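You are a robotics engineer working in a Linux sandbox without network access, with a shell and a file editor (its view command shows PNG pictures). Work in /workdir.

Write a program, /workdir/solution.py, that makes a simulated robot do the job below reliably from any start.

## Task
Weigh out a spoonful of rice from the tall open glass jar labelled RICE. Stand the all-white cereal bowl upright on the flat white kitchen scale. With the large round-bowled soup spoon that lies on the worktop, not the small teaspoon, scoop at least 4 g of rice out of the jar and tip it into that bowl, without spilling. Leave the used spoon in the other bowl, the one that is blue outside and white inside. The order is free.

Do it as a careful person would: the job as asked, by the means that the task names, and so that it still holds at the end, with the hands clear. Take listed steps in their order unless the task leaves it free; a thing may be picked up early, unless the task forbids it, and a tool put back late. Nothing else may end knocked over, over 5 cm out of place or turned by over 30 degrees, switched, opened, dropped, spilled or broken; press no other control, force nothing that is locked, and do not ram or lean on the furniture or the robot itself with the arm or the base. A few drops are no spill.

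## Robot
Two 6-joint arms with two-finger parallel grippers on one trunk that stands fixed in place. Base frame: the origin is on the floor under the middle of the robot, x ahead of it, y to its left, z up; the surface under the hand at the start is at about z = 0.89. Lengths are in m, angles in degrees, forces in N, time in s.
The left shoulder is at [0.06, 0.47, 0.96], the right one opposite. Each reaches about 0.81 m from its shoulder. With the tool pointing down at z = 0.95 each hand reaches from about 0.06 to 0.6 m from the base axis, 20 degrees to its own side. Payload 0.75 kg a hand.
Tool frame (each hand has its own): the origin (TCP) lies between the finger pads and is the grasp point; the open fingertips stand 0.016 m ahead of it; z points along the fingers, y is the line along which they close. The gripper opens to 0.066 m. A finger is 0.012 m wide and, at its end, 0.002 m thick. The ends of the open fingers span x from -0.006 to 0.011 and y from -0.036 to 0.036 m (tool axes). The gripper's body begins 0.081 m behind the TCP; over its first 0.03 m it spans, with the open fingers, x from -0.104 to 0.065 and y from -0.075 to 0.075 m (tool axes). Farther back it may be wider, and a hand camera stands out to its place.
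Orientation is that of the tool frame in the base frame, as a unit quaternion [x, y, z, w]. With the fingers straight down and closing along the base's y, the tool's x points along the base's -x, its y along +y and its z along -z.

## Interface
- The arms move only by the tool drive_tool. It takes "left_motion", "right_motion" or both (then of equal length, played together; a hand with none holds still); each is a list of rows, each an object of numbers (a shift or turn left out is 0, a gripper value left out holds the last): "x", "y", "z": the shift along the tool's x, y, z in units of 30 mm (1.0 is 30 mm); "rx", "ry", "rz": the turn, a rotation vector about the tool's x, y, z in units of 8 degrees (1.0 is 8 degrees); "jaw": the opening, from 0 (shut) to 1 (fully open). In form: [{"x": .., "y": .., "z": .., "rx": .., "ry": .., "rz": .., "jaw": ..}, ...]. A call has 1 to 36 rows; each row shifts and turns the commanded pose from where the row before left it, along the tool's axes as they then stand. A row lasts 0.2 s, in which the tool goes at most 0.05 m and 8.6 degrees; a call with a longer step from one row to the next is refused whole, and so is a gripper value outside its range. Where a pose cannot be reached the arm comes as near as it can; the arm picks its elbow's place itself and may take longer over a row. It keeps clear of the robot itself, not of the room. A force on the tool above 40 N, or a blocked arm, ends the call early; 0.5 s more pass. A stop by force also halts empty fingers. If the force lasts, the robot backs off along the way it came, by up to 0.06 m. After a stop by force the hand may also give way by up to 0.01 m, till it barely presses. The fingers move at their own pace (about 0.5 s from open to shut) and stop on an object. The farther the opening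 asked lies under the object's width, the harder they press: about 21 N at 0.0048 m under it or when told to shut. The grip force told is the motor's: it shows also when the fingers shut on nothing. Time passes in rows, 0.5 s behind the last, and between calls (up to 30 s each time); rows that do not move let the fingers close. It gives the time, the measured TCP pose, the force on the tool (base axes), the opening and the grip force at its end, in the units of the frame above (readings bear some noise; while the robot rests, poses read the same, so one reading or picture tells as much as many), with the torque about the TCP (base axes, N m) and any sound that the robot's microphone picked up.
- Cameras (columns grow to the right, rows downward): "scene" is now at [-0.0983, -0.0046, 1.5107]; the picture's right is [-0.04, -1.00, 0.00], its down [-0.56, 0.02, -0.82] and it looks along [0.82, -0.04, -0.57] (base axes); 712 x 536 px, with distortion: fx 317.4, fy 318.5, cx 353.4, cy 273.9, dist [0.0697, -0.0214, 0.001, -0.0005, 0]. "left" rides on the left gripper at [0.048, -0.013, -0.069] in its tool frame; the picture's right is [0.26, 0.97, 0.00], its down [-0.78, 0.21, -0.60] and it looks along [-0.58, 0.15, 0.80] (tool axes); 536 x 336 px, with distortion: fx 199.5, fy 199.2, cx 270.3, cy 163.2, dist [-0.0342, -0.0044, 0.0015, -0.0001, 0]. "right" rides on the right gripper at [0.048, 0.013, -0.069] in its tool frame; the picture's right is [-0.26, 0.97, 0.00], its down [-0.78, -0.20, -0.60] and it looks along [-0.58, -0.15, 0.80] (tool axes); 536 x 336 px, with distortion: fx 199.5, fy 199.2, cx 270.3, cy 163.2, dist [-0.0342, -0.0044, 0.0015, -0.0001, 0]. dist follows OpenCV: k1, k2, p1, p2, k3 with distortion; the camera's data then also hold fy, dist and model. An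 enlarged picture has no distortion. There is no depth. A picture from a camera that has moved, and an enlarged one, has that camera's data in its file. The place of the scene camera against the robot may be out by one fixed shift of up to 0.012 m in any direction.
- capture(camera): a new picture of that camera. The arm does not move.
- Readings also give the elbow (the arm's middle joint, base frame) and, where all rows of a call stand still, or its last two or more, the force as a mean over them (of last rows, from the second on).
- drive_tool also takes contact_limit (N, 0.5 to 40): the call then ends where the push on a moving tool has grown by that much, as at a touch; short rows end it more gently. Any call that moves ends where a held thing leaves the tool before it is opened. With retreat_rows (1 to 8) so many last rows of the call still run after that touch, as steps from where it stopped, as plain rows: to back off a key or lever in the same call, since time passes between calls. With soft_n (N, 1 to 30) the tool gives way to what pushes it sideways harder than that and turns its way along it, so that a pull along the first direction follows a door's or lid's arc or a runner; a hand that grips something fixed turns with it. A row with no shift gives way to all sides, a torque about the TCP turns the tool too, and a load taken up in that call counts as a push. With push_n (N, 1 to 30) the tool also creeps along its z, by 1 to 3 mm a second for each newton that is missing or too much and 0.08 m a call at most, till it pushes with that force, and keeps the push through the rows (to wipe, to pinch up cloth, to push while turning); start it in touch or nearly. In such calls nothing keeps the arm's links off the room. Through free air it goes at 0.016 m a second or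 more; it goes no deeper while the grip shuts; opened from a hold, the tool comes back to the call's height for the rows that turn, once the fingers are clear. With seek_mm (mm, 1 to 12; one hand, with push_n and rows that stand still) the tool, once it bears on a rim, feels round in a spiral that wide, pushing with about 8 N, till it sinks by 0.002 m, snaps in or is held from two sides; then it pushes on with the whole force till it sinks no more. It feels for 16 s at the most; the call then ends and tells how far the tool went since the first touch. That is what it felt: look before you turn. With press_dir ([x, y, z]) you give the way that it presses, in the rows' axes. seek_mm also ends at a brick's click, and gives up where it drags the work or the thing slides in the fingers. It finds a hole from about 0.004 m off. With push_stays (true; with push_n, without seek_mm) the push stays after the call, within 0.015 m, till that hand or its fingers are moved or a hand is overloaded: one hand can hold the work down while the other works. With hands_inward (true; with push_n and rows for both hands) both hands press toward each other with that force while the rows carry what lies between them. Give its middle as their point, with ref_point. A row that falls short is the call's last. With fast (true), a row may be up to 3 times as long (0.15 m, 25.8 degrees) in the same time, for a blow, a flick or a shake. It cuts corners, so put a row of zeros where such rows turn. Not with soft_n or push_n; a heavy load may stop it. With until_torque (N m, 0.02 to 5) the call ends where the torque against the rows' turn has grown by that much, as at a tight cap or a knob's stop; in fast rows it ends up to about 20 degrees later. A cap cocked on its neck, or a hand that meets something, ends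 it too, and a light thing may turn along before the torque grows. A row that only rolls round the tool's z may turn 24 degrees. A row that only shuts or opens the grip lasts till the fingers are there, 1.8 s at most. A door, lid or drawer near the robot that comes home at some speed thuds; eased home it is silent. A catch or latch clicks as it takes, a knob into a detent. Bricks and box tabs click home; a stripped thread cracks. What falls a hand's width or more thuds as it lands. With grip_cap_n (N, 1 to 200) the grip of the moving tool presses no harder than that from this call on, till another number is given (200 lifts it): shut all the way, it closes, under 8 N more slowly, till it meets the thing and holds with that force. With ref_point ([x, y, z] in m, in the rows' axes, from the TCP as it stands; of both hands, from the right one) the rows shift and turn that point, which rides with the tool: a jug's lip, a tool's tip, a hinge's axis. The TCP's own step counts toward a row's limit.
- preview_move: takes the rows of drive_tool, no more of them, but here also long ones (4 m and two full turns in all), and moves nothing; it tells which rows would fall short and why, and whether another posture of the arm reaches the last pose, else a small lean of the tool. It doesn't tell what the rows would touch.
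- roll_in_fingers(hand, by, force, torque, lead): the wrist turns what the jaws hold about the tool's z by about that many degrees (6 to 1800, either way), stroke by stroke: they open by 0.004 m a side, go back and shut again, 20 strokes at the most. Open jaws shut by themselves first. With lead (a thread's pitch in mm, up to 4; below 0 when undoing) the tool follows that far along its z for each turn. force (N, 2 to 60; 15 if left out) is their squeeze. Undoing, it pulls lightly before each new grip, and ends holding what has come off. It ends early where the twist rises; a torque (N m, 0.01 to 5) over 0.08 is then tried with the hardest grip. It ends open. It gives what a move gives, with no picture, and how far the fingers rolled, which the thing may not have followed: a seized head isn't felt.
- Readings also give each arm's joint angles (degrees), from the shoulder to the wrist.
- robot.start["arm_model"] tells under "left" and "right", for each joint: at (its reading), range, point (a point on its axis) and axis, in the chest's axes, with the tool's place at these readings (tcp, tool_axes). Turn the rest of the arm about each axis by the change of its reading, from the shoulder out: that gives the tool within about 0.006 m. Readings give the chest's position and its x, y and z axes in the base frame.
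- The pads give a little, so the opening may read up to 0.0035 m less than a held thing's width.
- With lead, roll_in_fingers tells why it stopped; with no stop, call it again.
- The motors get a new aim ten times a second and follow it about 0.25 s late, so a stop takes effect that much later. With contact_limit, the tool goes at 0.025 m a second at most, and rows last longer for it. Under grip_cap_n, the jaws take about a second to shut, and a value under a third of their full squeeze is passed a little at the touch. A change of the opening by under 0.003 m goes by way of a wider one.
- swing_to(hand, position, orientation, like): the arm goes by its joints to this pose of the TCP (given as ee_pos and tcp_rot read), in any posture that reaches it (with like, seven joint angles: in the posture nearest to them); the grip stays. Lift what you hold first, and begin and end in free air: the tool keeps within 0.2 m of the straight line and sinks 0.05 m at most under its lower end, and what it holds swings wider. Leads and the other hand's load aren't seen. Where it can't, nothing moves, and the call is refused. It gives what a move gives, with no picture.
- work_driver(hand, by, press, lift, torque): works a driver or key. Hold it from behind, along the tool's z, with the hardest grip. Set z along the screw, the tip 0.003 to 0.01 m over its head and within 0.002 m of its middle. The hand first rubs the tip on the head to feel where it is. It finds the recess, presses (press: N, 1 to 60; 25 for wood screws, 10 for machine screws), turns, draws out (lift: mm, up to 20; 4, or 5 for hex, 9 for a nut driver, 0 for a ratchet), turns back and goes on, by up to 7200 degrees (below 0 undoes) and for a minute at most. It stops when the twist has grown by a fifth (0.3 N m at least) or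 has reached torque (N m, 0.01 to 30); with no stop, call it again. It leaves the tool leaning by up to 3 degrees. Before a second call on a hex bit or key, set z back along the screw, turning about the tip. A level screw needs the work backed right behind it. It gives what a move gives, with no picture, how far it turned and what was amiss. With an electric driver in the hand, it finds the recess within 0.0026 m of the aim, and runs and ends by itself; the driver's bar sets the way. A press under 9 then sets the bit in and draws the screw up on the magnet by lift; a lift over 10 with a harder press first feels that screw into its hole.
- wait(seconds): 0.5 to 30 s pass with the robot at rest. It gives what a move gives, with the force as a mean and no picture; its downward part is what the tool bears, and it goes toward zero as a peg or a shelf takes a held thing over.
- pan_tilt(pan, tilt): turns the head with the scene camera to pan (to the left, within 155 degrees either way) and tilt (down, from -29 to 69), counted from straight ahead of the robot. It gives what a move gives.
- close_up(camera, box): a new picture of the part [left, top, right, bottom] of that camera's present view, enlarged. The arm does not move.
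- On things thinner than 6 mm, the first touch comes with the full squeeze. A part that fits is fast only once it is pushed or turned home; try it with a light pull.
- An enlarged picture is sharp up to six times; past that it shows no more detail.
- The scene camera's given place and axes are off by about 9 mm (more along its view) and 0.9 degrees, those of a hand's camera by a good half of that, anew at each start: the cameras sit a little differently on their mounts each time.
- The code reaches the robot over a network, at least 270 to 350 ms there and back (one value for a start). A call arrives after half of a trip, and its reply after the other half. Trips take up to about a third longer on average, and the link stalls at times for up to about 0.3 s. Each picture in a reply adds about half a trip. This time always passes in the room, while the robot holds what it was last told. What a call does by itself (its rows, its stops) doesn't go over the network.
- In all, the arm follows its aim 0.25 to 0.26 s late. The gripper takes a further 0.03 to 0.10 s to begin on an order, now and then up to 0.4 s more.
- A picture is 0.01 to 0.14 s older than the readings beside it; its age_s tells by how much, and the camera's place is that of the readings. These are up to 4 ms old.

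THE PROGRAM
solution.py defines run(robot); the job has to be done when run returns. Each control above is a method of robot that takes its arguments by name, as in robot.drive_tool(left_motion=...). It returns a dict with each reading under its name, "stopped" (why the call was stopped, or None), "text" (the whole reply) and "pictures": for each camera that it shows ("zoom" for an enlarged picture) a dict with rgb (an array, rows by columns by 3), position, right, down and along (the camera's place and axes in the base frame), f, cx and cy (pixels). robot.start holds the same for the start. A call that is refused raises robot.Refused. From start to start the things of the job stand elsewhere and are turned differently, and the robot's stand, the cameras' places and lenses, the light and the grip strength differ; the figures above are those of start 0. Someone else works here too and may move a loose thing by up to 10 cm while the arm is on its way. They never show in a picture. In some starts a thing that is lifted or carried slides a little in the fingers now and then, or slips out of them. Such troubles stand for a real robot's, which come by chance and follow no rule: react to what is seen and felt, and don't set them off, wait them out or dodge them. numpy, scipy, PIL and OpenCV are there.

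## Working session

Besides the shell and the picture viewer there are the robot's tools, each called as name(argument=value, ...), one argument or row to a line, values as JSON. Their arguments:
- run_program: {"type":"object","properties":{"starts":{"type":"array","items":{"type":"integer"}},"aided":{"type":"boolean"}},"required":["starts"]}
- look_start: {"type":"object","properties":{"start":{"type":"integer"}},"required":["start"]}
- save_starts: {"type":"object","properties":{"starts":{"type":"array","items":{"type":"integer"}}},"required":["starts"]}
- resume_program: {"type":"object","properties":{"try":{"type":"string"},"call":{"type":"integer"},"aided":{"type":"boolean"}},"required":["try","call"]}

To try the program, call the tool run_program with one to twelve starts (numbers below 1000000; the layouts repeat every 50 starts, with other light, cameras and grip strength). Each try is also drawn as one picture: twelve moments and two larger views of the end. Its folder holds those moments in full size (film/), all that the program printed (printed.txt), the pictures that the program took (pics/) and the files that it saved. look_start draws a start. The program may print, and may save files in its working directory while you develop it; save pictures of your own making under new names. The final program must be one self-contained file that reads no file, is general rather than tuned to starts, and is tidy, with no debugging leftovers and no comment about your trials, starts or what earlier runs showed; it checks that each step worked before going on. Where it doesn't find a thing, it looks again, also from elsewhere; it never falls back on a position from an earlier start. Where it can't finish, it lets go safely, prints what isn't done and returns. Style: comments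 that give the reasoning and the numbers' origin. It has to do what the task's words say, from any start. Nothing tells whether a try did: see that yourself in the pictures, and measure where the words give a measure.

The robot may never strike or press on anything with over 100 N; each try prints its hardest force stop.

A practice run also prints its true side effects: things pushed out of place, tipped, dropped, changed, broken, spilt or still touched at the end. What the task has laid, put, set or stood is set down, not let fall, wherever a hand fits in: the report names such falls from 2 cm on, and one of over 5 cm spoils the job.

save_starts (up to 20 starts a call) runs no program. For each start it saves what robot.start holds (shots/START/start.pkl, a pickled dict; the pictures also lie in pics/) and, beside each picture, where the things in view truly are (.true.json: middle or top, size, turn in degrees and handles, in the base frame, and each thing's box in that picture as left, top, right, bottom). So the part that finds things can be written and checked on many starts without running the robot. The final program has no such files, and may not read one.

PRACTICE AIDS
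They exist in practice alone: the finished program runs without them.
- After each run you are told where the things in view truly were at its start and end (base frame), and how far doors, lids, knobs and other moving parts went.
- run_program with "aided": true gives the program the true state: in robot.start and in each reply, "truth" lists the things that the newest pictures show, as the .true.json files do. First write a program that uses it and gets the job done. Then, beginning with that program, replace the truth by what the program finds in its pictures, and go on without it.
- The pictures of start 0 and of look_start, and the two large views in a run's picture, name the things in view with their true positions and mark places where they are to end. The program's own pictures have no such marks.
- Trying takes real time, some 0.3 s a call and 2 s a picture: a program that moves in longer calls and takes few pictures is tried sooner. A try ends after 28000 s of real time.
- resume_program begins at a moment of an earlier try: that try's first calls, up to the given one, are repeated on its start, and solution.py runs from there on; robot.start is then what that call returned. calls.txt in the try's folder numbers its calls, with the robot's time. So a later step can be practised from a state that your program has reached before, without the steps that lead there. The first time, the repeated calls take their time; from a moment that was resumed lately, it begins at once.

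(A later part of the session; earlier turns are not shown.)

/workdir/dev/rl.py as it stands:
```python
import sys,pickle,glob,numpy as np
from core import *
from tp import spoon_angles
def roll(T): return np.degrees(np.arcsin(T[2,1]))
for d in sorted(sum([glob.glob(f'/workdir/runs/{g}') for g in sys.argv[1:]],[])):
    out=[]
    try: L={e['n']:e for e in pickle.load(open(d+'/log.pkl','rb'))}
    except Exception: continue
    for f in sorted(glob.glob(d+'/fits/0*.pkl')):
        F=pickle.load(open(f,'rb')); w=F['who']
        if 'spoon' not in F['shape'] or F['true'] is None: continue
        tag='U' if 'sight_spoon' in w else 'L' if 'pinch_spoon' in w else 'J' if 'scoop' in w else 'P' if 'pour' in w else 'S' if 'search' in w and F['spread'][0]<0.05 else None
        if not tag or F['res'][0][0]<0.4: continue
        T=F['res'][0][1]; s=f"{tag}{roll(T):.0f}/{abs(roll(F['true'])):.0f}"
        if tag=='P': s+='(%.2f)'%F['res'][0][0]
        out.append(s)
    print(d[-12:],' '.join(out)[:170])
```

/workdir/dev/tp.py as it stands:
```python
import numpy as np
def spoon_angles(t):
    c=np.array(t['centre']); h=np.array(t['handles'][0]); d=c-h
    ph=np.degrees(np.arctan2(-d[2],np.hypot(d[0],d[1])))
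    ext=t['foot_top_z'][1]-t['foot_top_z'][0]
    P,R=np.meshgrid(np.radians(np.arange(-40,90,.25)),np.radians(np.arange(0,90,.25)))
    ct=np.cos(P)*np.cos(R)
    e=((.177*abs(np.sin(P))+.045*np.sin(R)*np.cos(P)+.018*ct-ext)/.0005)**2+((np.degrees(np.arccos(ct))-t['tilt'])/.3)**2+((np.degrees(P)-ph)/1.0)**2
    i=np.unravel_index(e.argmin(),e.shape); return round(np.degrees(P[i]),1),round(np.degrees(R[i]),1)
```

```bash
cd /workdir; cat dev/src/a_geom.py dev/src/b_things.py dev/src/d_arm.py
```

```text
"""Weigh out a spoonful of rice.

The right hand stands the white bowl on the scale and then holds its camera as a
second eye beside the scene camera. The left hand takes the soup spoon, scoops,
tips the rice into the bowl till the scale shows enough, and lays the spoon in
the blue bowl.

The arms lie up to 2 cm and 6 degrees from where they are read, so every close
move is steered by pictures taken just before it: the outline of each thing is
fitted to the edges in them. Poses are 4 x 4 matrices in the base frame; lengths
are in m and angles in degrees.
"""
from collections import namedtuple
from contextlib import suppress
from itertools import product

import cv2
import numpy as np
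from scipy.optimize import least_squares
from scipy.spatial.transform import Rotation

inv, norm = np.linalg.inv, np.linalg.norm
RNG = np.random.default_rng(0)


class Setback(Exception):
    """A step didn't work; after a new look it can be tried again."""


# ---------------------------------------------------------------- geometry

def shift(*xyz):
    T = np.eye(4)
    T[:3, 3] = np.hstack(xyz)
    return T


def rot(axis, degrees=1.0):
    """A turn about "x", "y" or "z", or by a multiple of a rotation vector."""
    if isinstance(axis, str):
        axis = np.eye(3)["xyz".index(axis)]
    T = np.eye(4)
    T[:3, :3] = Rotation.from_rotvec(np.multiply(axis, degrees), degrees=True).as_matrix()
    return T


def place(T):
    return T[:3, 3]


def turn_of(T):
    return Rotation.from_matrix(T[:3, :3]).as_rotvec(degrees=True)


def apply(T, points):
    return np.asarray(points) @ T[:3, :3].T + T[:3, 3]


def unit(v):
    return v / norm(v, axis=-1, keepdims=True)


def bearing(v):
    return np.degrees(np.arctan2(v[1], v[0]))


def roll_of(T):
    """How far a frame's y rises above the level."""
    return np.degrees(np.arcsin(T[2, 1]))


def wrap(degrees):
    return (degrees + 180) % 360 - 180


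def apart(A, B):
    """The distance between two poses, seen from above."""
    return norm(A[:2, 3] - B[:2, 3])


def blend(A, B, share):
    T = A @ rot(turn_of(inv(A) @ B), share)
    T[:3, 3] = place(A) + share * (place(B) - place(A))
    return T


def between(poses, step, turn):
    """Close-set poses on straight lines through the given ones."""
    out = poses[:1]
    for A, B in zip(poses, poses[1:]):
        n = int(max(norm(place(B) - place(A)) / step, norm(turn_of(inv(A) @ B)) / turn)) + 1
        out += [blend(A, B, (k + 1) / n) for k in range(n)]
    return out


def lattice(xs, ys, zs):
    return np.array(list(product(xs, ys, zs)), float)


def distance_to(points, posts):
    """Each point's distance to the nearest upright cylinder (x, y, radius, top)."""
    posts = np.reshape(posts, (-1, 4))
    side = norm(points[:, None, :2] - posts[:, :2], axis=2) - posts[:, 2]
    above = points[:, None, 2] - posts[:, 3]
    outside = np.hypot(np.maximum(side, 0), np.maximum(above, 0))
    return (outside + np.minimum(np.maximum(side, above), 0)).min(1, initial=1.0)


# -------------------------------------------------------------- the things
# Sizes are measured on the things. A shape is a function of the eye's place in
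# the thing's frame; it gives the edges seen from there as rows of a point and
# a direction.

TABLE = 0.89

# Bowls: the origin is the middle of the rim.
BOWL_HEIGHT, BOWL_RADIUS = 0.061, 0.0641
BOWL_WALL = ((0.0650, 0), (0.0634, -0.010), (0.0590, -0.022), (0.0508, -0.036), (0.040, -0.047), (0.030, -0.054))

# Jar: its glass mouth is nearly invisible, so the origin is the middle of the
# wire ring round its neck. The rice lies 0.05 m under the mouth.
RING_HEIGHT, RING_RADIUS = 0.1425, 0.0363
MOUTH_OVER_RING, MOUTH_RADIUS = 0.0155, 0.0325
JAR_RADIUS, JAR_TOP = 0.045, TABLE + RING_HEIGHT + MOUTH_OVER_RING

# Scale: the origin is the middle of the pan; the display lies toward -x.
SCALE_HEIGHT, SCALE_FRONT, DISPLAY_X = 0.018, -0.128, -0.104

# Spoon: the origin is the middle of its dish at rim level, x points to the tip.
# The handle is given as x, z and half its width.
DISH = np.array([0.024, 0.0225, 0.0135])
HANDLE = np.array([(-0.025, 0.0010, 0.0034), (-0.034, 0.0023, 0.0026), (-0.044, 0.0033, 0.0026),
                   (-0.058, 0.0019, 0.0027), (-0.078, -0.0023, 0.0035), (-0.098, -0.0059, 0.0044),
                   (-0.115, -0.0101, 0.0054), (-0.132, -0.0121, 0.0059), (-0.147, -0.0111, 0.0048)])
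SPOON_POINTS = np.r_[lattice((-0.015, 0.02), (-0.018, 0.018), (-0.008,)), lattice((-0.05, -0.1, -0.15), (0,), (-0.01,))]


def ring(radius, z=0.0):
    a = np.linspace(0, 2 * np.pi, 48, endpoint=False)
    return np.c_[radius * np.cos(a), radius * np.sin(a), np.full(48, z)]


def line(points, step, closed=False):
    """Evenly spaced edge points along a line."""
    if closed:
        points = np.r_[points, points[:1]]
    s = np.r_[0, np.cumsum(norm(np.diff(points, axis=0), axis=1))]
    t = np.linspace(0, s[-1], round(s[-1] / step) + 2)
    p = np.column_stack([np.interp(t, s, column) for column in points.T])
    return np.c_[(p[1:] + p[:-1]) / 2, unit(np.diff(p, axis=0))]


def silhouette(points, eye, step):
    """The outline of a convex body."""
    ahead = unit(points.mean(0) - eye)
    right, down = np.linalg.svd(ahead[None])[2][1:]
    rays = points - eye
    flat = np.c_[rays @ right, rays @ down] / (rays @ ahead)[:, None]
    hull = cv2.convexHull(np.float32(1000 * flat), returnPoints=False)[:, 0]
    return line(points[hull], step, closed=True)


def strip(middle, eye, half_width, half_height):
    """Both edges of a rod with an oval cross-section."""
    across = unit(np.cross(middle[:, :3] - eye, middle[:, 3:]))
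    level = (across * unit(np.cross((0, 0, 1), middle[:, 3:]))).sum(1) ** 2
    half = np.sqrt(half_width ** 2 * level + half_height ** 2 * (1 - level))[:, None]
    return np.vstack([np.c_[middle[:, :3] + side * half * across, middle[:, 3:]] for side in (1, -1)])


def bowl_shape(eye):
    wall = silhouette(np.vstack([ring(r, z) for r, z in BOWL_WALL]), eye, 0.008)
    return np.r_[strip(line(ring(BOWL_RADIUS), 0.01, closed=True), eye, 0.0011, 0.0011), wall[wall[:, 2] < -0.004]]


def ring_shape(eye):
    return strip(line(ring(RING_RADIUS), 0.005, closed=True), eye, 0.0012, 0.0012)


def jar_shape(eye):
    """The ring, and the sides and foot of the rice under it."""
    rice = silhouette(np.r_[ring(0.042, -0.035), ring(0.042, 0.004 - RING_HEIGHT)], eye, 0.005)
    return np.r_[ring_shape(eye), rice[rice[:, 2] < -0.037]]


def display_shape(eye):
    """The display and the tare button beside it."""
    display = lattice((-0.012, 0.012), (-0.030, 0.030), (0,))[[0, 1, 3, 2]] + (DISPLAY_X, 0, 0)
    button = ring(0.009, 0.002) + (DISPLAY_X, -0.055, 0)
    return np.r_[line(display, 0.004, closed=True), line(button, 0.003, closed=True)]


def scale_shape(eye):
    corners = np.vstack([ring(0.02) + c for c in lattice((SCALE_FRONT + 0.02, 0.072), (-0.065, 0.065), (-0.001,))])
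    return np.r_[display_shape(eye), silhouette(corners, eye, 0.014)]


def spoon_shape(eye):
    dish = np.vstack([ring(np.sqrt(1 - k ** 1.3), -k) for k in (0, 0.2, 0.45, 0.7, 0.9, 0.99)]) * DISH
    outer, rim = silhouette(dish, eye, 0.004), line(dish[:48], 0.004, closed=True)
    inner = rim[norm(rim[:, None, :3] - outer[:, :3], axis=2).min(1) > 0.003]
    middle = line(np.insert(HANDLE[:, :2], 1, 0, axis=1), 0.005)
    sides = strip(middle, eye, np.interp(-middle[:, 0], -HANDLE[:, 0], HANDLE[:, 2]), 0.0012)
    end = line(ring(HANDLE[-1, 2])[14:35] + np.insert(HANDLE[-1, :2], 1, 0), 0.002)
    return np.r_[outer, inner, sides, end]


def held_spoon_shape(eye):
    """The part of the spoon that lies ahead of the fingers."""
    edges = spoon_shape(eye)
    return edges[edges[:, 0] > -0.072]


def laden_spoon_shape(eye):
    """The same without the dish's far rim, which the rice hides."""
    edges = held_spoon_shape(eye)
    return edges[(edges[:, 0] < -DISH[0]) | (edges[:, :2] @ unit(eye[:2]) > -0.002) | (edges[:, 2] < -0.002)]


# -------------------------------------------------------------------- arms
# Link lengths and joint ranges are those of the robot's arm model. The joints
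# are, from the shoulder out: yaw, lift, elbow, wrist roll, wrist pitch, twist.

UPPER_ARM, FOREARM, WRIST_TO_TCP, ELBOW_OFFSET = 0.3059, 0.300, 0.200, 11.31
LOWEST = np.array([-175, -104, 2, -175, -105, -175])
HIGHEST = np.array([175, 70, 178, 175, 126, 175])
# By friction each joint trails its aim by so much, whichever way it last moved (from moves to and fro).
FRICTION = np.array([0.25, 0.65, 0.43, 0.42, 0.28, 0.15])
ANY_GAP = 0.001  # fingers that shut on nothing read less
DOWN = np.diag([-1.0, 1, -1, 1])
# Points on the hand in the tool's axes: fingertips, fingers, rail, camera and bracket, wrist.
HAND_POINTS = np.r_[lattice((0,), (-0.025, 0.025), (0.016,)), lattice((-0.015, 0.015), (-0.04, 0.04), (-0.04,)),
                    lattice((-0.035, 0.035), np.linspace(-0.075, 0.075, 5), (-0.081, -0.12)),
                    lattice((-0.11, -0.07, 0.06), (-0.025, 0.025), (-0.078, -0.12)),
                    lattice((-0.035, 0.035), (-0.035, 0.035), (-0.16, -0.22))]


class Arm:
    """One arm. pose is the tool as it is read, aim the tool as it is commanded."""

    def __init__(self, robot, side):
        self.robot, self.side = robot, side
        self.outward = 1 if side == "left" else -1
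        self.shoulder = np.array([0.06, 0.47 * self.outward, 0.96])
        self.signs = np.array([-self.outward, 1, 1, -self.outward, 1, -self.outward])
        self.load = None  # points of what the fingers hold, in the tool's axes
        self.least_gap = ANY_GAP  # with the fingers closer than this, the load is no longer held as it should be
        self.heading = np.zeros(6)  # which way each joint last moved
        self.note(robot.start)
        self.aim = self.pose

    def note(self, reply):
        self.pose = shift(reply[self.side + "_ee_pos"])
        self.pose[:3, :3] = Rotation.from_quat(reply[self.side + "_tcp_rot"]).as_matrix()
        self.gap, self.squeeze = reply[self.side + "_finger_gap"], reply[self.side + "_finger_force"]
        self.joints = np.delete(reply[self.side + "_joint angles"], 2) * self.signs

    def facing(self, T):
        """T turned about its own z so that its x points away from the shoulder."""
        return T @ rot("z", bearing(T[:3, :3].T @ ((place(T) - self.shoulder) * (1, 1, 0))))

    def tool_at(self, joints):
        yaw, lift, elbow, roll, pitch, twist = joints
        return (shift(self.shoulder) @ rot("z", yaw) @ rot("y", lift + ELBOW_OFFSET) @ shift(0, 0, UPPER_ARM)
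                @ rot("y", elbow - ELBOW_OFFSET) @ shift(0, 0, FOREARM)
                @ rot("z", roll) @ rot("y", pitch) @ rot("z", twist) @ shift(0, 0, WRIST_TO_TCP))

    def solve(self, T, roll=None, spare=1.0):
        """The joints for a tool pose, or None.

        Of the wrist's two postures, that nearer to a given roll is taken, else the
        one pitched forward unless it needs a large roll. With spare 1, room is left
        at all limits for the sag and for corrections, and the wrist keeps off its
        straight posture, where the arm can't follow a line.
        """
        wrist = apply(T, (0, 0, -WRIST_TO_TCP)) - self.shoulder
        span = norm(wrist)
        if not 0.13 + 0.03 * spare < span < UPPER_ARM + FOREARM - 0.001 - 0.011 * spare:
            return None
        a, b = UPPER_ARM, FOREARM
        lift = np.degrees(np.arccos(wrist[2] / span) - np.arccos((a * a + span * span - b * b) / (2 * a * span)))
        bend = np.degrees(np.arccos((span * span - a * a - b * b) / (2 * a * b)))
        M = rot("y", -lift - bend) @ rot("z", -bearing(wrist)) @ T
        joints = np.array([bearing(wrist), lift - ELBOW_OFFSET, bend + ELBOW_OFFSET, bearing(M[:2, 2]),
                           np.degrees(np.arccos(np.clip(M[2, 2], -1, 1))), bearing((-M[2, 0], M[2, 1]))])
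        if abs(joints[3]) > 125 if roll is None else abs(wrap(joints[3] - roll)) > 90:
            joints[3:] = wrap(joints[3] + 180), -joints[4], wrap(joints[5] + 180)
        room = np.minimum(joints - LOWEST, HIGHEST - joints).min()
        return joints if room > 1 + 7 * spare and abs(joints[4]) >= 13 * spare else None

    def follows(self, poses, roll=None, spare=1.0):
        """Whether the arm can go through these close-set poses with no joint winding past its end."""
        last = None
        for T in poses:
            joints = self.solve(T, roll, spare)
            if joints is None or last is not None and np.abs(joints - last).max() > 200:
                return False
            last, roll = joints, joints[3]
        return True

    def clearance(self, poses, posts, load=None):
        points = HAND_POINTS if load is None else np.r_[HAND_POINTS, load]
        return distance_to(np.vstack([apply(T, points) for T in poses]), posts).min()

    def holds(self):
        return self.squeeze > 5 and self.gap > self.least_gap

    def check(self, reply):
        self.note(reply)
        if reply["stopped"]:
            self.aim = self.pose
        if self.load is not None and not self.holds():
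            self.note(self.robot.wait(seconds=1.0))  # fingers that gave way for a moment shut again
            if not self.holds():
                raise Setback(f"the {self.side} hand lost its hold")
        if reply["stopped"]:
            raise Setback(f"the {self.side} arm was stopped: {reply['stopped']}")

    def swing(self, joints):
        T = self.tool_at(joints)
        try:
            reply = self.robot.swing_to(hand=self.side, position=place(T).tolist(),
                                        orientation=Rotation.from_matrix(T[:3, :3]).as_quat().tolist(),
                                        like=np.insert(joints * self.signs, 2, 0).tolist())
        except self.robot.Refused as refusal:
            if np.abs(joints - self.joints).max() < 30:
                raise Setback(f"the {self.side} arm can't get there: {refusal}")
            self.swing((self.joints + joints) / 2)  # shorter arcs keep nearer to the straight line
            return self.swing(joints)
        self.aim, self.heading = T, np.clip((joints - self.joints) / 3, -1, 1)
        self.check(reply)

    def travel(self, goal, posts):
        """Swing to a pose, drawing back and outward at the shoulder as far as it takes to clear everything."""
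        start, end = self.joints, self.solve(goal, spare=0)
        if end is None:
            raise Setback(f"a pose is out of the {self.side} arm's reach")
        posts = np.r_[posts, [(0, 0, 9, TABLE)]]
        routes = []
        dodges = [np.array([out * self.outward, -back, 0, 0, 0, 0]) for out, back in
                  ((0, 0), (0, 10), (0, 20), (0, 32), (15, 20), (20, 35))]
        for pair in sorted(product(dodges, repeat=2), key=lambda pair: np.abs(pair).sum()):
            stops = [start] + [q + dodge for q, dodge in zip((start, end), pair) if dodge.any()] + [end]
            if min(q[1] for q in stops) < LOWEST[1] + 5:
                continue
            way = [self.tool_at(q) for a, b in zip(stops, stops[1:]) for q in np.linspace(a, b, 12)]
            # Near its ends a route can't have more room than the ends have.
            slack = np.min([self.clearance([T], posts, self.load) - min(0.05, *(
                self.clearance([E], posts, self.load) + 0.2 * norm(place(T) - place(E)) for E in (way[0], way[-1])))
                for T in way])
            routes.append((slack, stops))
            if slack > -0.003:
                break
        slack, stops = max(routes, key=lambda route: route[0])
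        if slack < -0.025:
            raise Setback(f"the {self.side} arm has no free way")
        for joints in stops[1:]:
            self.swing(joints)

    def drive(self, aims, jaw=None, **options):
        """One row for each aim, or more where that step is too long for one."""
        aims = between([self.aim] + aims, 0.04, 8)[1:]
        for first in range(0, len(aims), 36):
            rows = []
            for aim in aims[first:first + 36]:
                step, self.aim = inv(self.aim) @ aim, aim
                values = np.r_[place(step) / 0.03, turn_of(step) / 8].tolist()
                rows.append(dict(zip(("x", "y", "z", "rx", "ry", "rz"), values), **({} if jaw is None else {"jaw": jaw})))
            self.check(self.robot.drive_tool(**{self.side + "_motion": rows}, **options))

    def glide(self, goals, hold=np.eye(4), speed=0.06, turn=20, jaw=None):
        """Take the frame that rides at hold on the tool through the goals, on straight lines.

        The aim leads each joint by its friction. What else it now lies off the
        reading is the sag of the soft joints, and that is kept up too.
        """
        path = [T @ inv(hold) for T in between([self.pose @ hold] + goals, 0.2 * speed, 0.2 * turn)]
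        aims, heading, last = [], self.heading, None
        for T in path:
            roll = (self.joints if last is None else last)[3]
            joints = next((q for q in (self.solve(T, r, spare=0) for r in (roll, roll + 180)) if q is not None), None)
            if joints is None:
                raise Setback(f"a move is out of the {self.side} arm's reach")
            if last is not None:
                heading = np.clip(heading + (joints - last) / 0.1, -1, 1)
            aims.append(self.tool_at(joints + FRICTION * heading))
            last = joints
        sag, lean = place(self.aim) - place(aims[0]), rot(turn_of(self.aim @ inv(aims[0])))
        if norm(sag) > 0.045:
            raise Setback(f"the {self.side} arm doesn't follow its aim")
        self.heading = heading
        self.drive([shift(place(T) + sag) @ lean @ shift(-place(T)) @ T for T in aims[1:]], jaw)

    def reach(self, goal, hold=np.eye(4), within=0.003, **pace):
        """Glide to a goal, and make up twice at most for what friction leaves over."""
        self.glide([goal], hold, **pace)
        for _ in range(2):
            if norm(place(self.pose @ hold) - place(goal)) > within:
                self.glide([goal], hold, speed=0.04)

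    def lift(self, height):
        """Go straight up from a touch; the first centimetre of the aim's way only unwinds the joints."""
        self.reach(shift(0, 0, height) @ self.pose, within=0.3 * height, speed=0.04)

    def rise(self, distance):
        """Draw back, half upward and half along the fingers."""
        way = unit((0, 0, 1) - self.pose[:3, 2])
        self.drive([shift(d * way) @ self.aim for d in np.linspace(0, distance, 9)[1:]])

    def set_jaw(self, opening):
        self.drive([self.aim] * 4, jaw=opening)

    def press_down(self, force, most):
        """Creep down till something bears the hand with that force."""
        top = self.pose[2, 3]
        while top - self.pose[2, 3] < most:
            before = self.pose[2, 3]
            self.drive([self.aim] * 10, push_n=force, press_dir=(-self.aim[2, :3]).tolist())
            self.aim = shift(place(self.pose) - place(self.aim)) @ self.aim  # the creep has moved the aim along
            if before - self.pose[2, 3] < 0.002:
                return
        raise Setback(f"the {self.side} hand met nothing on its way down")

    def grip(self, load, least_gap=ANY_GAP):
        self.set_jaw(0.0)
        if not least_gap < self.gap < 0.016:
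            raise Setback(f"the {self.side} hand missed its grip")
        self.load, self.least_gap = load, least_gap

    def release(self, opening):
        self.load = None
        self.set_jaw(opening)

    def camera_pose(self, eye, target, roll=0):
        """The tool pose that holds the hand's camera at eye, looking at target."""
        s = self.outward
        mount = shift(0.048, -0.013 * s, -0.069)
        mount[:3, :3] = Rotation.from_matrix(np.c_[(0.26 * s, 0.97, 0), (-0.78, 0.21 * s, -0.6),
                                                   (-0.58, 0.15 * s, 0.8)]).as_matrix()
        ahead = unit(np.subtract(target, eye))
        right = unit(np.cross(ahead, (0, 0, 1)))
        camera = shift(eye)
        camera[:3, :3] = np.c_[right, np.cross(ahead, right), ahead]
        return camera @ rot("z", roll) @ inv(mount)
```

```bash
cd /workdir; cat dev/src/c_vision.py dev/src/e_eyes.py; cat dev/wrapper.py dev/build.sh
```

```text
# ------------------------------------------------------------------ seeing

class View:
    """One picture, free of distortion, with the camera's pose."""

    def __init__(self, picture, fix):
        self.picture = picture
        self.pose = shift(picture["position"])
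        axes = np.c_[picture["right"], picture["down"], picture["along"]]
        self.pose[:3, :3] = Rotation.from_matrix(axes).as_matrix()
        self.pose = fix @ self.pose
        self.eye = place(self.pose)
        self.rgb = np.ascontiguousarray(picture["rgb"], np.uint8)
        self.f, self.centre = picture["f"], np.array([picture["cx"], picture["cy"]])
        self.lens = np.array([[self.f, 0, self.centre[0]], [0, picture.get("fy", self.f), self.centre[1]], [0, 0, 1]])
        self.dist = np.array(picture.get("dist", np.zeros(5)), float)
        if self.dist.any():
            # Doubled in size too, so that both edges of a thin handle show.
            self.f, self.centre = 2 * self.f, 2 * self.centre
            plain = np.array([[self.f, 0, self.centre[0]], [0, self.f, self.centre[1]], [0, 0, 1]])
            size = (2 * self.rgb.shape[1], 2 * self.rgb.shape[0])
            maps = cv2.initUndistortRectifyMap(self.lens, self.dist, None, plain, size, cv2.CV_32FC1)
            self.rgb = cv2.remap(self.rgb, *maps, cv2.INTER_CUBIC, borderMode=cv2.BORDER_REPLICATE)
        self.edges, self.fields = self.find_edges(), {}

    def find_edges(self):
        """Thin edges, each as the cosine and sine of twice its direction.

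        Faint and strong edges count alike once they stand out of the grain, so
        the light doesn't matter. When they are blurred, edges that run all ways,
        as in the rice, cancel out.
        """
        image = cv2.GaussianBlur(np.float32(self.rgb), (0, 0), 1.2)
        gx, gy = (cv2.Sobel(image, -1, *order, scale=1 / 8) for order in ((1, 0), (0, 1)))
        cos, sin = (gx * gx - gy * gy).mean(2), (2 * gx * gy).mean(2)
        power, angle = np.hypot(cos, sin), np.arctan2(sin, cos) / 2
        v, u = np.indices(power.shape, np.float32)
        crest = np.ones(power.shape, bool)
        for side in (1, -1):
            crest &= power >= cv2.remap(power, u + side * np.cos(angle), v + side * np.sin(angle), cv2.INTER_LINEAR)
        grain = 4 * np.sqrt(np.percentile(power, 30)) + 0.004 * image.mean(2) + 0.01
        return np.float32(np.dstack([-cos, -sin]) * (crest / (power + grain ** 2))[..., None])

    def field(self, blur):
        """The edges blurred by about so many pixels; a clean edge keeps the height 1."""
        sigma = 1.2 * 2 ** (max(0, round(2 * np.log2(blur / 1.2))) / 2)
        if sigma not in self.fields:
            self.fields[sigma] = cv2.GaussianBlur(self.edges, (0, 0), sigma) * np.float32(np.sqrt(2 * np.pi) * sigma)
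        return self.fields[sigma]

    def pixels(self, points):
        p = apply(inv(self.pose), points)
        return self.centre + self.f * p[..., :2] / np.maximum(p[..., 2:], 1e-3)

    def sample(self, image, points):
        return cv2.remap(image, np.float32(self.pixels(points)[None]), None, cv2.INTER_LINEAR)[0].astype(float)

    def box_round(self, points):
        """The part of the camera's own picture that holds these points."""
        uv = cv2.projectPoints(apply(inv(self.pose), points), np.zeros(3), np.zeros(3), self.lens, self.dist)[0][:, 0]
        size = np.array(np.shape(self.picture["rgb"])[1::-1])
        half = size / 2 * np.clip((np.ptp(uv, axis=0) / size).max(), 1 / 6, 1)  # sharp up to six times
        middle = np.clip((uv.min(0) + uv.max(0)) / 2, half, size - half)
        return [int(v) for v in np.r_[middle - half, middle + half]]

    def trace(self, poses, edges):
        """Where a shape's edges lie at each pose, which way they run, and how far off they are."""
        local, edges = np.float32(inv(self.pose) @ poses), np.float32(edges)
        p = local[:, :3, :3] @ edges[:, :3].T + local[:, :3, 3:]
        d = local[:, :3, :3] @ edges[:, 3:].T
        depth = np.maximum(p[:, 2], 1e-3)
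        x, y = p[:, 0] / depth, p[:, 1] / depth
        dx, dy = d[:, 0] - x * d[:, 2], d[:, 1] - y * d[:, 2]
        length = np.sqrt(dx * dx + dy * dy + 1e-12)
        return x, y, dx / length, dy / length, depth

    def support(self, poses, edges, blur):
        """For each pose, the share of the shape's edges that the picture shows within blur (m)."""
        x, y, dx, dy, depth = self.trace(poses, edges)
        field = self.field(blur * self.f / max(np.median(depth[:, 0]), 0.1))
        e = cv2.remap(field, np.float32(self.f * x + self.centre[0]), np.float32(self.f * y + self.centre[1]),
                      cv2.INTER_LINEAR)
        return np.minimum((dx * dx - dy * dy) * e[..., 0] + 2 * dx * dy * e[..., 1], 1).mean(1)

    def shows(self, shape, T):
        return self.support(T[None], shape(apply(inv(T), self.eye)), 0.001)[0]


def fit(views, shape, guess, spread, coarse=0.004, fine=0.001, tries=15000):
    """The poses at which a shape fits the views, as (support, pose), the best first.

    spread bounds the search round the guess: three shifts and three turns in the
    guess's axes. Random poses are tried on blurred edges; the best of them then
    climb, each by itself, while the blur shrinks from coarse to fine.
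    """
    spread = np.array(spread, float)

    def poses_of(steps):
        poses = np.tile(guess, (len(steps), 1, 1))
        poses[:, :3, 3] += steps[:, :3] @ guess[:3, :3].T
        poses[:, :3, :3] = guess[:3, :3] @ Rotation.from_rotvec(steps[:, 3:], degrees=True).as_matrix()
        return poses

    def edges_at(step):
        return [shape(apply(inv(poses_of(step[None])[0]), view.eye)) for view in views]

    def rate(steps, edges, blur):
        parts = map(poses_of, np.array_split(steps, 1 + len(steps) // 4000))
        support = np.hstack([np.mean([v.support(p, e, blur) for v, e in zip(views, edges)], axis=0) for p in parts])
        return support - (np.abs(steps) > spread).any(1)

    def climb(steps, edges, blurs, brood):
        # Moves are drawn so that each of them shifts the outline by about the blur.
        tiny = np.repeat([1e-4, 0.05], 3)
        nudged, slopes = poses_of(steps[0] + np.r_[np.zeros((1, 6)), np.diag(tiny)]), []
        for view, e in zip(views, edges):
            x, y, dx, dy, depth = view.trace(nudged, e)
            slopes.append(((x[1:] - x[0]) * dy[0] - (y[1:] - y[0]) * dx[0]) * depth[0] * (spread / tiny)[:, None])
        slopes = np.hstack(slopes)
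        for blur in blurs:
            root = np.linalg.cholesky(inv(slopes @ slopes.T / slopes.shape[1] / blur ** 2 + 9 * np.eye(6)))
            size = RNG.choice([0.15, 0.3, 0.6], (len(steps), brood, 1))
            size[:, 0] = 0
            tried = steps[:, None] + size * (RNG.standard_normal((len(steps), brood, 6)) @ root.T) * spread
            support = rate(tried.reshape(-1, 6), edges, blur).reshape(len(steps), brood)
            steps = tried[np.arange(len(steps)), support.argmax(1)]
        return steps, support.max(1)

    def best_distinct(steps, support, count):
        steps = steps[np.argsort(-support)[:40 * count]]
        marks = np.c_[steps[:, :3], 0.05 * np.radians(steps[:, 3:])]
        chosen, left = [], np.arange(len(steps))
        while len(left) and len(chosen) < count:
            chosen.append(left[0])
            left = left[norm(marks[left] - marks[left[0]], axis=1) > 2 * coarse]
        return steps[chosen]

    edges = edges_at(np.zeros(6))
    steps = RNG.uniform(-1, 1, (tries, 6)) * spread
    steps = best_distinct(steps, rate(steps, edges, coarse), 80)
    middle = max(fine, coarse / 2.5)
    found = []
    for step in best_distinct(*climb(steps, edges, np.geomspace(coarse, middle, 10), 24), 8):
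        for blurs in (np.geomspace(middle, fine, 6), [fine] * 4):
            (step,), (support,) = climb(step[None], edges_at(step), blurs, 100)
        found.append((float(support), poses_of(step[None])[0]))
    return sorted(found, key=lambda f: -f[0])


def blueness(view, bowl):
    """How much bluer a bowl's near outer wall is than its far inner wall (log of a ratio).

    The bluest part of the wall counts, as the jar may hide the rest. The blue bowl
    gives 0.25 to 0.65, the white one 0.05 at most.
    """
    facing = bowl @ rot("z", bearing(apply(inv(bowl), view.eye)))
    near = np.roll(ring(0.0625, -0.012), 8, axis=0)[:17]
    outside, inside = (view.sample(view.rgb, apply(facing, near * side)) + 3 for side in ((1, 1, 1), (-0.95, 0.95, 1)))
    return np.percentile(np.log(outside[:, 2] / outside[:, 0]), 85) - np.median(np.log(inside[:, 2] / inside[:, 0]))


def graininess(view, jar):
    """The share of edge pixels in the jar's lower half: rice is full of them, bare glass isn't."""
    across = np.linspace(-0.02, 0.02, 9)
    inside = apply(jar, lattice(across, across, np.linspace(-0.11, -0.06, 9)))
    return view.sample(norm(view.edges, axis=2), inside).mean()


def darkness(view, spoon):
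    """How much light a spoon gives back against what lies round it; steel on the white worktop gives half."""
    along = np.linspace(-0.06, -0.14, 9)
    on = np.r_[ring(0.016, -0.003)[::3], lattice(along, (0,), (-0.005,))]
    off = np.r_[ring(0.034, -0.01)[::3], lattice(along, (-0.018, 0.018), (-0.01,))]
    on, off = (np.median(view.sample(view.rgb, apply(spoon, points))) for points in (on, off))
    return (on + 1) / (off + 1)


# The display's digits from 0 to 9, each stretched to 9 by 12 cells.
FONT = """
@@FONT@@
"""
GLYPHS = [cv2.resize(np.float32([[".+#".find(c) for c in row] for row in FONT.split()[digit::10]]), (27, 36))
          for digit in range(10)]


def grams_on(view, scale):
    """The number on the display, or None."""
    cells = lattice(DISPLAY_X + np.linspace(0.011, -0.011, 88), np.linspace(0.028, -0.028, 224), (0,))
    grey = view.sample(view.rgb, apply(scale, cells)).mean(1).reshape(88, 224)
    ink = grey < 0.62 * cv2.blur(cv2.dilate(grey, np.ones((21, 21))), (21, 21))
    columns = np.flatnonzero(ink.sum(0) > 2)
    if len(columns) < 30:
        return None
    number = ink[:, columns[0]:columns[np.diff(columns).argmax()] + 1]  # the widest gap is that before the unit
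    number = number[number.sum(1) > 2]
    count = round(number.shape[1] / (0.78 * len(number) + 1))  # digits nearly touch, but all are equally wide
    if not 0 < count < 5:
        return None
    number = np.pad(cv2.resize(np.float32(number), (27 * count, 36), interpolation=cv2.INTER_AREA), ((2, 2), (5, 5)))
    likeness = np.array([[cv2.matchTemplate(number[:, 27 * k:27 * k + 37], glyph, cv2.TM_CCOEFF_NORMED).max()
                          for glyph in GLYPHS] for k in range(count)])
    return int("".join(map(str, likeness.argmax(1)))) if likeness.max(1).min() > 0.75 else None


# ------------------------------------------------------------ finding things

# turn, roll: how far it may be turned or lie on its side, either way; least: the
# support that a true find has; test: what tells it from other things of its shape.
Kind = namedtuple("Kind", "shape height turn roll least test")
KINDS = {
    "white bowl": Kind(bowl_shape, BOWL_HEIGHT, 0, 0, 0.40, lambda view, T: blueness(view, T) < 0.15),
    "blue bowl": Kind(bowl_shape, BOWL_HEIGHT, 0, 0, 0.40, lambda view, T: blueness(view, T) > 0.15),
    "jar": Kind(jar_shape, RING_HEIGHT, 0, 0, 0.40, lambda view, T: graininess(view, T) > 0.1),
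    "scale": Kind(scale_shape, SCALE_HEIGHT, 45, 0, 0.40, lambda view, T: True),
    "spoon": Kind(spoon_shape, DISH[2], 180, 18, 0.55, lambda view, T: darkness(view, T) < 0.72),
}
RIMS = {"jar": ring_shape, "white bowl": bowl_shape, "blue bowl": bowl_shape}
# Where things are looked for, as middle and half size: as far as both hands reach, or the left one.
WORKTOP, LEFT_WORKTOP = ((0.48, 0.0), (0.30, 0.62)), ((0.47, 0.3), (0.25, 0.33))


def around(shape, T, margin):
    """Points that enclose a thing's outline with a margin."""
    outline = apply(T, shape(apply(inv(T), (0, 0, 1.5)))[:, :3])
    return np.vstack([outline + margin * side for side in np.r_[np.eye(3), -np.eye(3)]])


class Eyes:
    """The cameras, and where the things were last seen."""

    def __init__(self, robot):
        self.robot = robot
        self.offset = np.zeros(3)  # from the scene camera's given place to its true one
        self.wide, self.seen = {}, {}
        self.forget_calibration()

    def forget_calibration(self):
        self.fix = {"scene": shift(self.offset), "left": np.eye(4), "right": np.eye(4)}
        self.calibrated = False

    def correct(self, error):
        """Shift the scene camera, and with it what it has seen along the worktop."""
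        self.offset = self.offset + error
        self.seen.update({name: shift(error[:2], 0) @ T for name, T in self.seen.items()})
        self.forget_calibration()

    def turn_head(self, pan, tilt):
        self.robot.pan_tilt(pan=pan, tilt=tilt)
        self.forget_calibration()

    def look(self, camera):
        self.wide[camera] = View(self.robot.capture(camera=camera)["pictures"][camera], self.fix[camera])
        return self.wide[camera]

    def close_up(self, camera, points):
        """An enlarged picture of the points, from a camera that hasn't moved since its last look."""
        reply = self.robot.close_up(camera=camera, box=self.wide[camera].box_round(points))
        return View(reply["pictures"]["zoom"], self.fix[camera])

    def search(self, name, camera):
        """Look for a thing all over the worktop; tell whether it was found."""
        kind, wide = KINDS[name], self.wide[camera]
        z = TABLE + kind.height
        lean = 2 if camera == "scene" else 6  # how far that camera's axes may be off
        middle, half = LEFT_WORKTOP if name == "spoon" else WORKTOP
        if name == "spoon" and camera == "scene":  # its handle is thinner than a pixel of the whole picture
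            wide = self.close_up(camera, lattice(*np.c_[np.subtract(middle, half), np.add(middle, half)], (z,)))
        likely = fit([wide], kind.shape, shift(middle, z), (*half, 0, 0, 0, kind.turn),
                     coarse=0.007, fine=0.002, tries=30000 + 600 * kind.turn)
        for _, rough in [f for f in likely if kind.test(wide, f[1])][:4]:
            view = self.close_up(camera, around(kind.shape, rough, 0.025))
            support, T = fit([view], kind.shape, rough, (0.03, 0.03, 0.03, lean + kind.roll, lean, min(kind.turn, 8)))[0]
            if support > kind.least and kind.test(view, T):
                if (name, camera) == ("scale", "scene"):  # large enough to tell the camera's true height
                    self.correct(np.array([0, 0, z - T[2, 3]]))
                    T[2, 3] = z
                # Its height is known better than its distance.
                ray = place(T) - view.eye
                self.seen[name] = shift(view.eye + ray * (z - view.eye[2]) / ray[2]) @ rot("z", bearing(T[:2, 0]))
                return True
        return False

    def posts(self, but=()):
        """The things as upright cylinders to keep clear of."""
        posts = []
        for name, T in self.seen.items():
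            if name in but or name == "spoon":
                continue
            if name == "scale":
                posts += [(*apply(T, (x, 0, 0))[:2], 0.1, T[2, 3]) for x in (-0.06, 0.025)]
            else:
                posts.append((*T[:2, 3], JAR_RADIUS, JAR_TOP) if name == "jar" else (*T[:2, 3], BOWL_RADIUS, T[2, 3]))
        return np.reshape(posts, (-1, 4))

    def clutter(self):
        """Posts for whatever else darkens the worktop near the spoon, taken to be as tall as a mug."""
        view, spoon = self.wide["scene"], self.seen["spoon"]
        steps = np.arange(-0.4, 0.4, 0.015)
        cells = lattice(steps, steps, (TABLE,)) + place(spoon) * (1, 1, 0)
        cells = cells[cells[:, 0] > self.front_edge() + 0.01]
        grey = view.sample(cv2.blur(view.rgb, (5, 5)), cells).mean(1)
        cells = cells[(0 < grey) & (grey < 0.5 * np.median(grey[norm(cells - place(spoon), axis=1) < 0.2]))]
        known = np.r_[self.posts(), [(*apply(spoon, (x, 0, 0))[:2], 0.02, TABLE) for x in np.linspace(0, -0.15, 6)]]
        for share in np.linspace(0, 0.3, 12):  # leave out what the known things hide
            cells = cells[distance_to(cells + share * (view.eye - cells), known) > 0.02]
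        return np.c_[cells[:, :2], np.tile((0.01, TABLE + 0.1), (len(cells), 1))]

    def front_edge(self):
        """The worktop reaches at least as far forward as the scale that stands on it."""
        return apply(self.seen["scale"], (SCALE_FRONT, 0, 0))[0]

    def calibrate(self):
        """Make the scene camera and the right hand's camera agree, by the three rims that both see.

        The rims are level and of known size and height, which leaves only a common
        shift and turn along the worktop open; the cameras' given poses settle that.
        """
        self.forget_calibration()
        cameras, names, sightings = ("scene", "right"), list(RIMS), []
        for c, camera in enumerate(cameras):
            eye, lean = self.look(camera).eye, (2, 7)[c]
            for n, name in enumerate(names):
                doubt = 0.03 + np.radians(lean) * norm(place(self.seen[name]) - eye)
                view = self.close_up(camera, around(RIMS[name], self.seen[name], doubt))
                support, T = fit([view], RIMS[name], self.seen[name], (doubt, doubt, doubt, lean, lean, 0), tries=60000)[0]
                if support > 0.35:
                    sightings.append((c, n, T))
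        if len(sightings) < 2 * len(names):
            raise Setback("the two cameras don't both see the jar and the bowls")
        eyes = [self.wide[camera].eye for camera in cameras]

        def unpack(x):
            fixes = [shift(eye + p[:3]) @ rot(p[3:]) @ shift(-eye) for eye, p in zip(eyes, x[:12].reshape(2, 6))]
            return fixes, [shift(d, 0) @ self.seen[name] for name, d in zip(names, x[12:].reshape(-1, 2))]

        def misfits(x):
            fixes, rims = unpack(x)
            out = [x[:12] / np.repeat([0.009, 0.9, 0.012, 4], 3)]  # how far each camera's pose tends to be off
            for c, n, T in sightings:
                miss, ray = apply(fixes[c], place(T)) - place(rims[n]), unit(place(T) - eyes[c])
                # A rim's direction is seen to 0.5 mm, its distance to 10 mm, its tilt to 1 degree.
                out += [(miss - 0.95 * ray * (miss @ ray)) / 0.0005, (fixes[c] @ T)[:2, 2] / np.radians(1)]
            return np.hstack(out)

        result = least_squares(misfits, np.zeros(12 + 2 * len(names)))
        if np.abs(result.fun).max() > 5:
            raise Setback("the two cameras disagree")
        fixes, rims = unpack(result.x)
        self.seen.update(zip(names, rims))
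        for camera, fix in zip(cameras, fixes):
            self.fix[camera] = fix @ self.fix[camera]
            self.wide[camera] = View(self.wide[camera].picture, self.fix[camera])
        self.calibrated = True

    def spoon_at(self, name, shape, guesses, doubt):
        """The held spoon's pose over a rim, within doubt (m) of a guess, or None; the rim must still be in place."""
        rim = self.seen[name]
        points = np.vstack([around(RIMS[name], rim, 0.015)] + [around(shape, guess, doubt) for guess in guesses])
        views = [self.close_up(camera, points) for camera in ("scene", "right")]
        support, T = fit(views, RIMS[name], rim, (0.015, 0.015, 0, 0, 0, 0), tries=1000)[0]
        if support < 0.4:
            raise Setback(f"the {name} is no longer where it was")
        self.seen[name] = T
        spread = doubt * np.array([1, 1, 1, 900, 400, 400])  # a spoon rolls more easily than it turns
        support = -1
        for guess in guesses:  # the first is the likeliest: another has to fit clearly better
            found = fit(views, shape, guess, spread, tries=40000)[0]
            if found[0] > support + 0.1:
                support, T = found
        if (name, shape) == ("jar", held_spoon_shape):  # the dive leaves only millimetres: each camera must show it well
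            support = min(view.shows(shape, T) for view in views)
        return T if support > 0.4 else None

    def roll_between_fingers(self, guess):
        """How far the spoon between the left hand's open fingers is rolled against a guess.

        The dish is seen edge-on against the things behind it, so the handle has to lead to it first.
        """
        rough = fit([self.look("left")], spoon_shape, guess, (0.015, 0.02, 0.025, 25, 8, 10), tries=30000)[0][1]
        guess = shift(place(rough) - place(guess)) @ guess
        view = self.close_up("left", around(held_spoon_shape, guess, 0.01))
        support, T = fit([view], held_spoon_shape, guess, (0.015, 0.008, 0.008, 25, 10, 10), coarse=0.002, fine=0.0005)[0]
        return roll_of(inv(guess) @ T) if support > 0.35 else 0.0

    def sees_spoon_near(self, guess):
        view = self.close_up("scene", around(spoon_shape, guess, 0.04))
        return fit([view], spoon_shape, guess, (0.025, 0.025, 0.02, 25, 10, 30), tries=60000)[0][0] > 0.4

    def read_scale(self, camera):
        """The grams on the display, or None."""
        self.look(camera)
        view = self.close_up(camera, around(display_shape, self.seen["scale"], 0.02))
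        support, T = fit([view], display_shape, self.seen["scale"], (0.03, 0.03, 0.02, 0, 0, 4))[0]
        return grams_on(view, T) if support > 0.6 else None

import sys; sys.path.insert(0,'/workdir/dev')
import spy
def run(robot): spy.run(robot)
cd /workdir/dev; python3 font.py > font.txt; cat src/*.py | sed -e '/@@FONT@@/{r font.txt' -e 'd}' > core.py
```

```bash
cd /workdir/dev; python3 rl.py '041*' 2>&1 | tail -30; python3 lay.py '041*' 2>&1 | tail -20; ls ../runs | tail -12; cat lg2.sh; cat spy.py | head -120
```

```text
041_start203 S14/0 U2/0 L-3/0 J2/4 J2/6 J0/3 J2/5 J8/3
041_start211 S-2/0 U-3/0 L-1/0 J-0/2 J1/8 J1/2 J2/4 J-3/4
041_start216 S-3/0 U-4/0 L-3/0 S-3/0 U1/0 L1/0 J-3/5 J1/6 J0/1 J2/3 J3/3 P4/5(0.56) P7/5(0.45)
041_start221 S-2/0 U-17/13 S-16/13 U-16/13 L-17/13 S-15/13 U-18/13 L-19/13 J-2/8 J2/12 J1/2 J-4/3 J5/3 P3/2(0.57) P-5/2(0.41)
041_start224 S-2/0 U-1/0 L-6/0 J-4/3 J3/2 J0/1 J2/4 J1/2 P-2/5(0.41)
041_start235 S-2/0 U3/0 L-2/0 J0/3 J-0/2 J1/2 J2/4 J3/4 P-5/4(0.44)
041_start245 S-1/0 U-4/0 L-3/0 S1/4 U-1/4 L0/4 J-6/3 J2/3 J-1/2 J-3/0 J0/0 P2/3(0.80) P-9/3(0.70)
041_start250 S1/0 U1/0 L1/0 S-14/13 U-12/13 L-14/13 J-4/3 J1/10 J0/0 J3/3 J-1/3 J1/5 J-0/4 J-2/0 J0/4 J-1/0 P3/4(0.73) P7/4(0.61) J-1/3 J0/1 J1/14 J2/4 J1/0 P3/0(0.71) P1/0(0.57) J-0/
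041_start203 bowl dz max 0 moved 2 spoon before [-35.  18.  30.] [30. 16.] drop [-5.  2. -7.] [28. 13.]
041_start211 bowl dz max 0 moved 1 spoon before [-23.  32.  36.] [34.  3.] drop [ -4.   7. -13.] [28. 13.]
041_start216 bowl dz max 0 moved 6 spoon before [-39.  14.  34.] [28. 16.] drop [ -2.   1. -11.] [31.  4.]
041_start221 bowl dz max 0 moved 1 spoon before [-35.  24.  33.] [38.  8.] drop [ -4.   4. -10.] [31.  4.]
041_start224 bowl dz max 0 moved 0 spoon before [-12.  44.  34.] [34.  2.] drop [ -1.   3. -11.] [32.  4.]
041_start235 bowl dz max 0 moved 0 spoon before [-48.  24.  36.] [20.  8.] drop [ -1.   0. -11.] [33.  6.]
041_start245 bowl dz max 0 moved 0 spoon before [-35.  23.  33.] [38.  1.] drop [ -6.   3. -10.] [31.  4.]
038_start242
038_start245
039_start216
040_start216
041_start203
041_start211
041_start216
041_start221
041_start224
041_start235
041_start245
041_start250
# lg2.sh RUN START regex [max]
sh /workdir/dev/lg.sh $1 $2 | sed -E 's/(weigh_out_rice|choose_grip|take_spoon|survey|post_second_eye|must_see_hold|find_white_bowl)\///g; s/see_hold\/spoon_at/see/; s/\[.scene., .right.\]/SR/; s/\[.(s|r|l)[a-z]+.\]/\1/' | grep -E "$3" | head -${4:-60} | cut -c1-150
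"""dev wrapper: logs calls, fits and errors against the truth"""
import sys,os,pickle,time,traceback
import numpy as np, cv2
import core
from core import *
from tp import spoon_angles
np.set_printoptions(precision=1,suppress=True,linewidth=220)
LOG=[None]
def print(*a,**k):
    if LOG[0] is None: LOG[0]=open('log.txt','w')
    LOG[0].write(' '.join(map(str,a))+'\n'); LOG[0].flush()
def both(*a):
    import builtins; builtins.print(*a); print('>>',*a)
def true_poses(truth):
    out={'bowl':[],'jar':[],'scale':[],'spoon':[]}
    for t in truth:
        n=t['name']
        if n=='cereal bowl': out['bowl'].append(shift(t['centre'])@shift(0,0,.030))
        if n=='rice jar': out['jar'].append(shift(t['centre'])@shift(0,0,.0635))
        if n=='kitchen scale pan': out['scale'].append(shift(t['top'])@rot('z',t['yaw']+90))
        if n=='soup spoon':
            p,r=spoon_angles(t)
            out['spoon']+=[shift(t['centre'])@rot('z',t['yaw'])@rot('y',p)@rot('x',s*r)@shift(.064,0,.0045) for s in (1,-1)]
    return out
GROUP=dict(bowl_shape='bowl',ring_shape='jar',jar_shape='jar',scale_shape='scale',display_shape='scale',spoon_shape='spoon',held_spoon_shape='spoon',laden_spoon_shape='spoon')
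class Spy:
    def __init__(s,robot):
        s.r=robot; s.start=robot.start; s.Refused=robot.Refused; s.log=[]; s.truth=robot.start.get('truth',[]); s.n=0; s.t=0; s.last=robot.start
    def __getattr__(s,name):
        def f(**kw):
            s.n+=1
            try: r=getattr(s.r,name)(**kw)
            except s.Refused as e:
                print(f'  [{s.n}] {name} REFUSED {e}'); raise
            if 'truth' in r: s.truth=r['truth']
            s.t=r.get('t',s.t)
            for cam,p in (r.get('pictures') or {}).items(): p['cam']=kw.get('camera'); p['call']=s.n; p['truth']=r.get('truth')
            if 'left_ee_pos' in r: s.last=r
            who=[f.name for f in traceback.extract_stack() if f.filename.endswith('core.py')]
            s.log.append(dict(n=s.n,name=name,kw=kw,who=who,r={k:v for k,v in r.items() if k!='pictures'}))
            if name in('drive_tool','swing_to'):
                h=kw.get('hand') or ('left' if 'left_motion' in kw else 'right')
                print(f"  [{s.n}] t={s.t:.0f} {'/'.join(who[2:])} {h} {np.array(r[h+'_ee_pos'])*1000} q{np.round(np.delete(r[h+'_joint angles'],2))} F{np.array(r[h+'_ft_force'])} gap {r[h+'_finger_gap']*1000:.1f}",r['stopped'] or '', [l for l in r['text'].split('\n') if 'sound' in l.lower() or 'heard' in l.lower()] or '')
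            return r
        return f
def install(spy):
    os.makedirs('fits',exist_ok=True); real=core.fit; count=[0]
    def fit(views,shape,guess,spread,**kw):
        t=time.process_time(); res=real(views,shape,guess,spread,**kw); count[0]+=1
        who=[f.name for f in traceback.extract_stack() if f.filename.endswith('core.py')]
        name=shape.__name__; T=res[0][1]
        truth=sum([v.picture.get('truth') or [] for v in views],[])
        c=true_poses(truth).get(GROUP.get(name),[])
        G=min(c,key=lambda G:norm(place(G)-place(T))+1e-4*norm(turn_of(inv(G)@T))) if c else None
        err='' if G is None else f'err {(place(T)-place(G))*1000} rot {turn_of(inv(G)@T) if GROUP[name] in("spoon","scale") else np.degrees(T[:2,2])}'
        print(f"F{count[0]} {'/'.join(who[2:])} {name} {[v.picture.get('cam') for v in views]} sup {' '.join('%.2f'%r[0] for r in res[:4])} at {place(T)*1000} moved {(place(T)-place(guess))*1000} {err} {time.process_time()-t:.1f}s",flush=True)
        pics=[]
        for v in views:
            p=dict(v.picture); f=f"fits/p{p['call']:03d}.png"
            if not os.path.exists(f): cv2.imwrite(f,np.ascontiguousarray(p['rgb'][:,:,::-1]))
            p['rgb']=f; p['pose']=v.pose; pics.append(p)
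        pickle.dump(dict(pics=pics,shape=name,guess=guess,spread=spread,kw=kw,res=res,true=G,who=who),open(f'fits/{count[0]:03d}.pkl','wb'))
        return res
    core.fit=fit
    gr=core.grams_on
    def grams_on(*a):
        g=gr(*a); both('grams',g); return g
    core.grams_on=grams_on
    chk=core.Arm.check
    def check(arm,reply):
        spy.log[-1]['aim']=arm.aim.copy(); spy.log[-1]['side']=arm.side; return chk(arm,reply)
    core.Arm.check=check
def run(robot,body=None):
    spy=Spy(robot); install(spy); core.print=both
    try: (body or core.run)(spy)
    finally: pickle.dump(spy.log,open('log.pkl','wb'))
```

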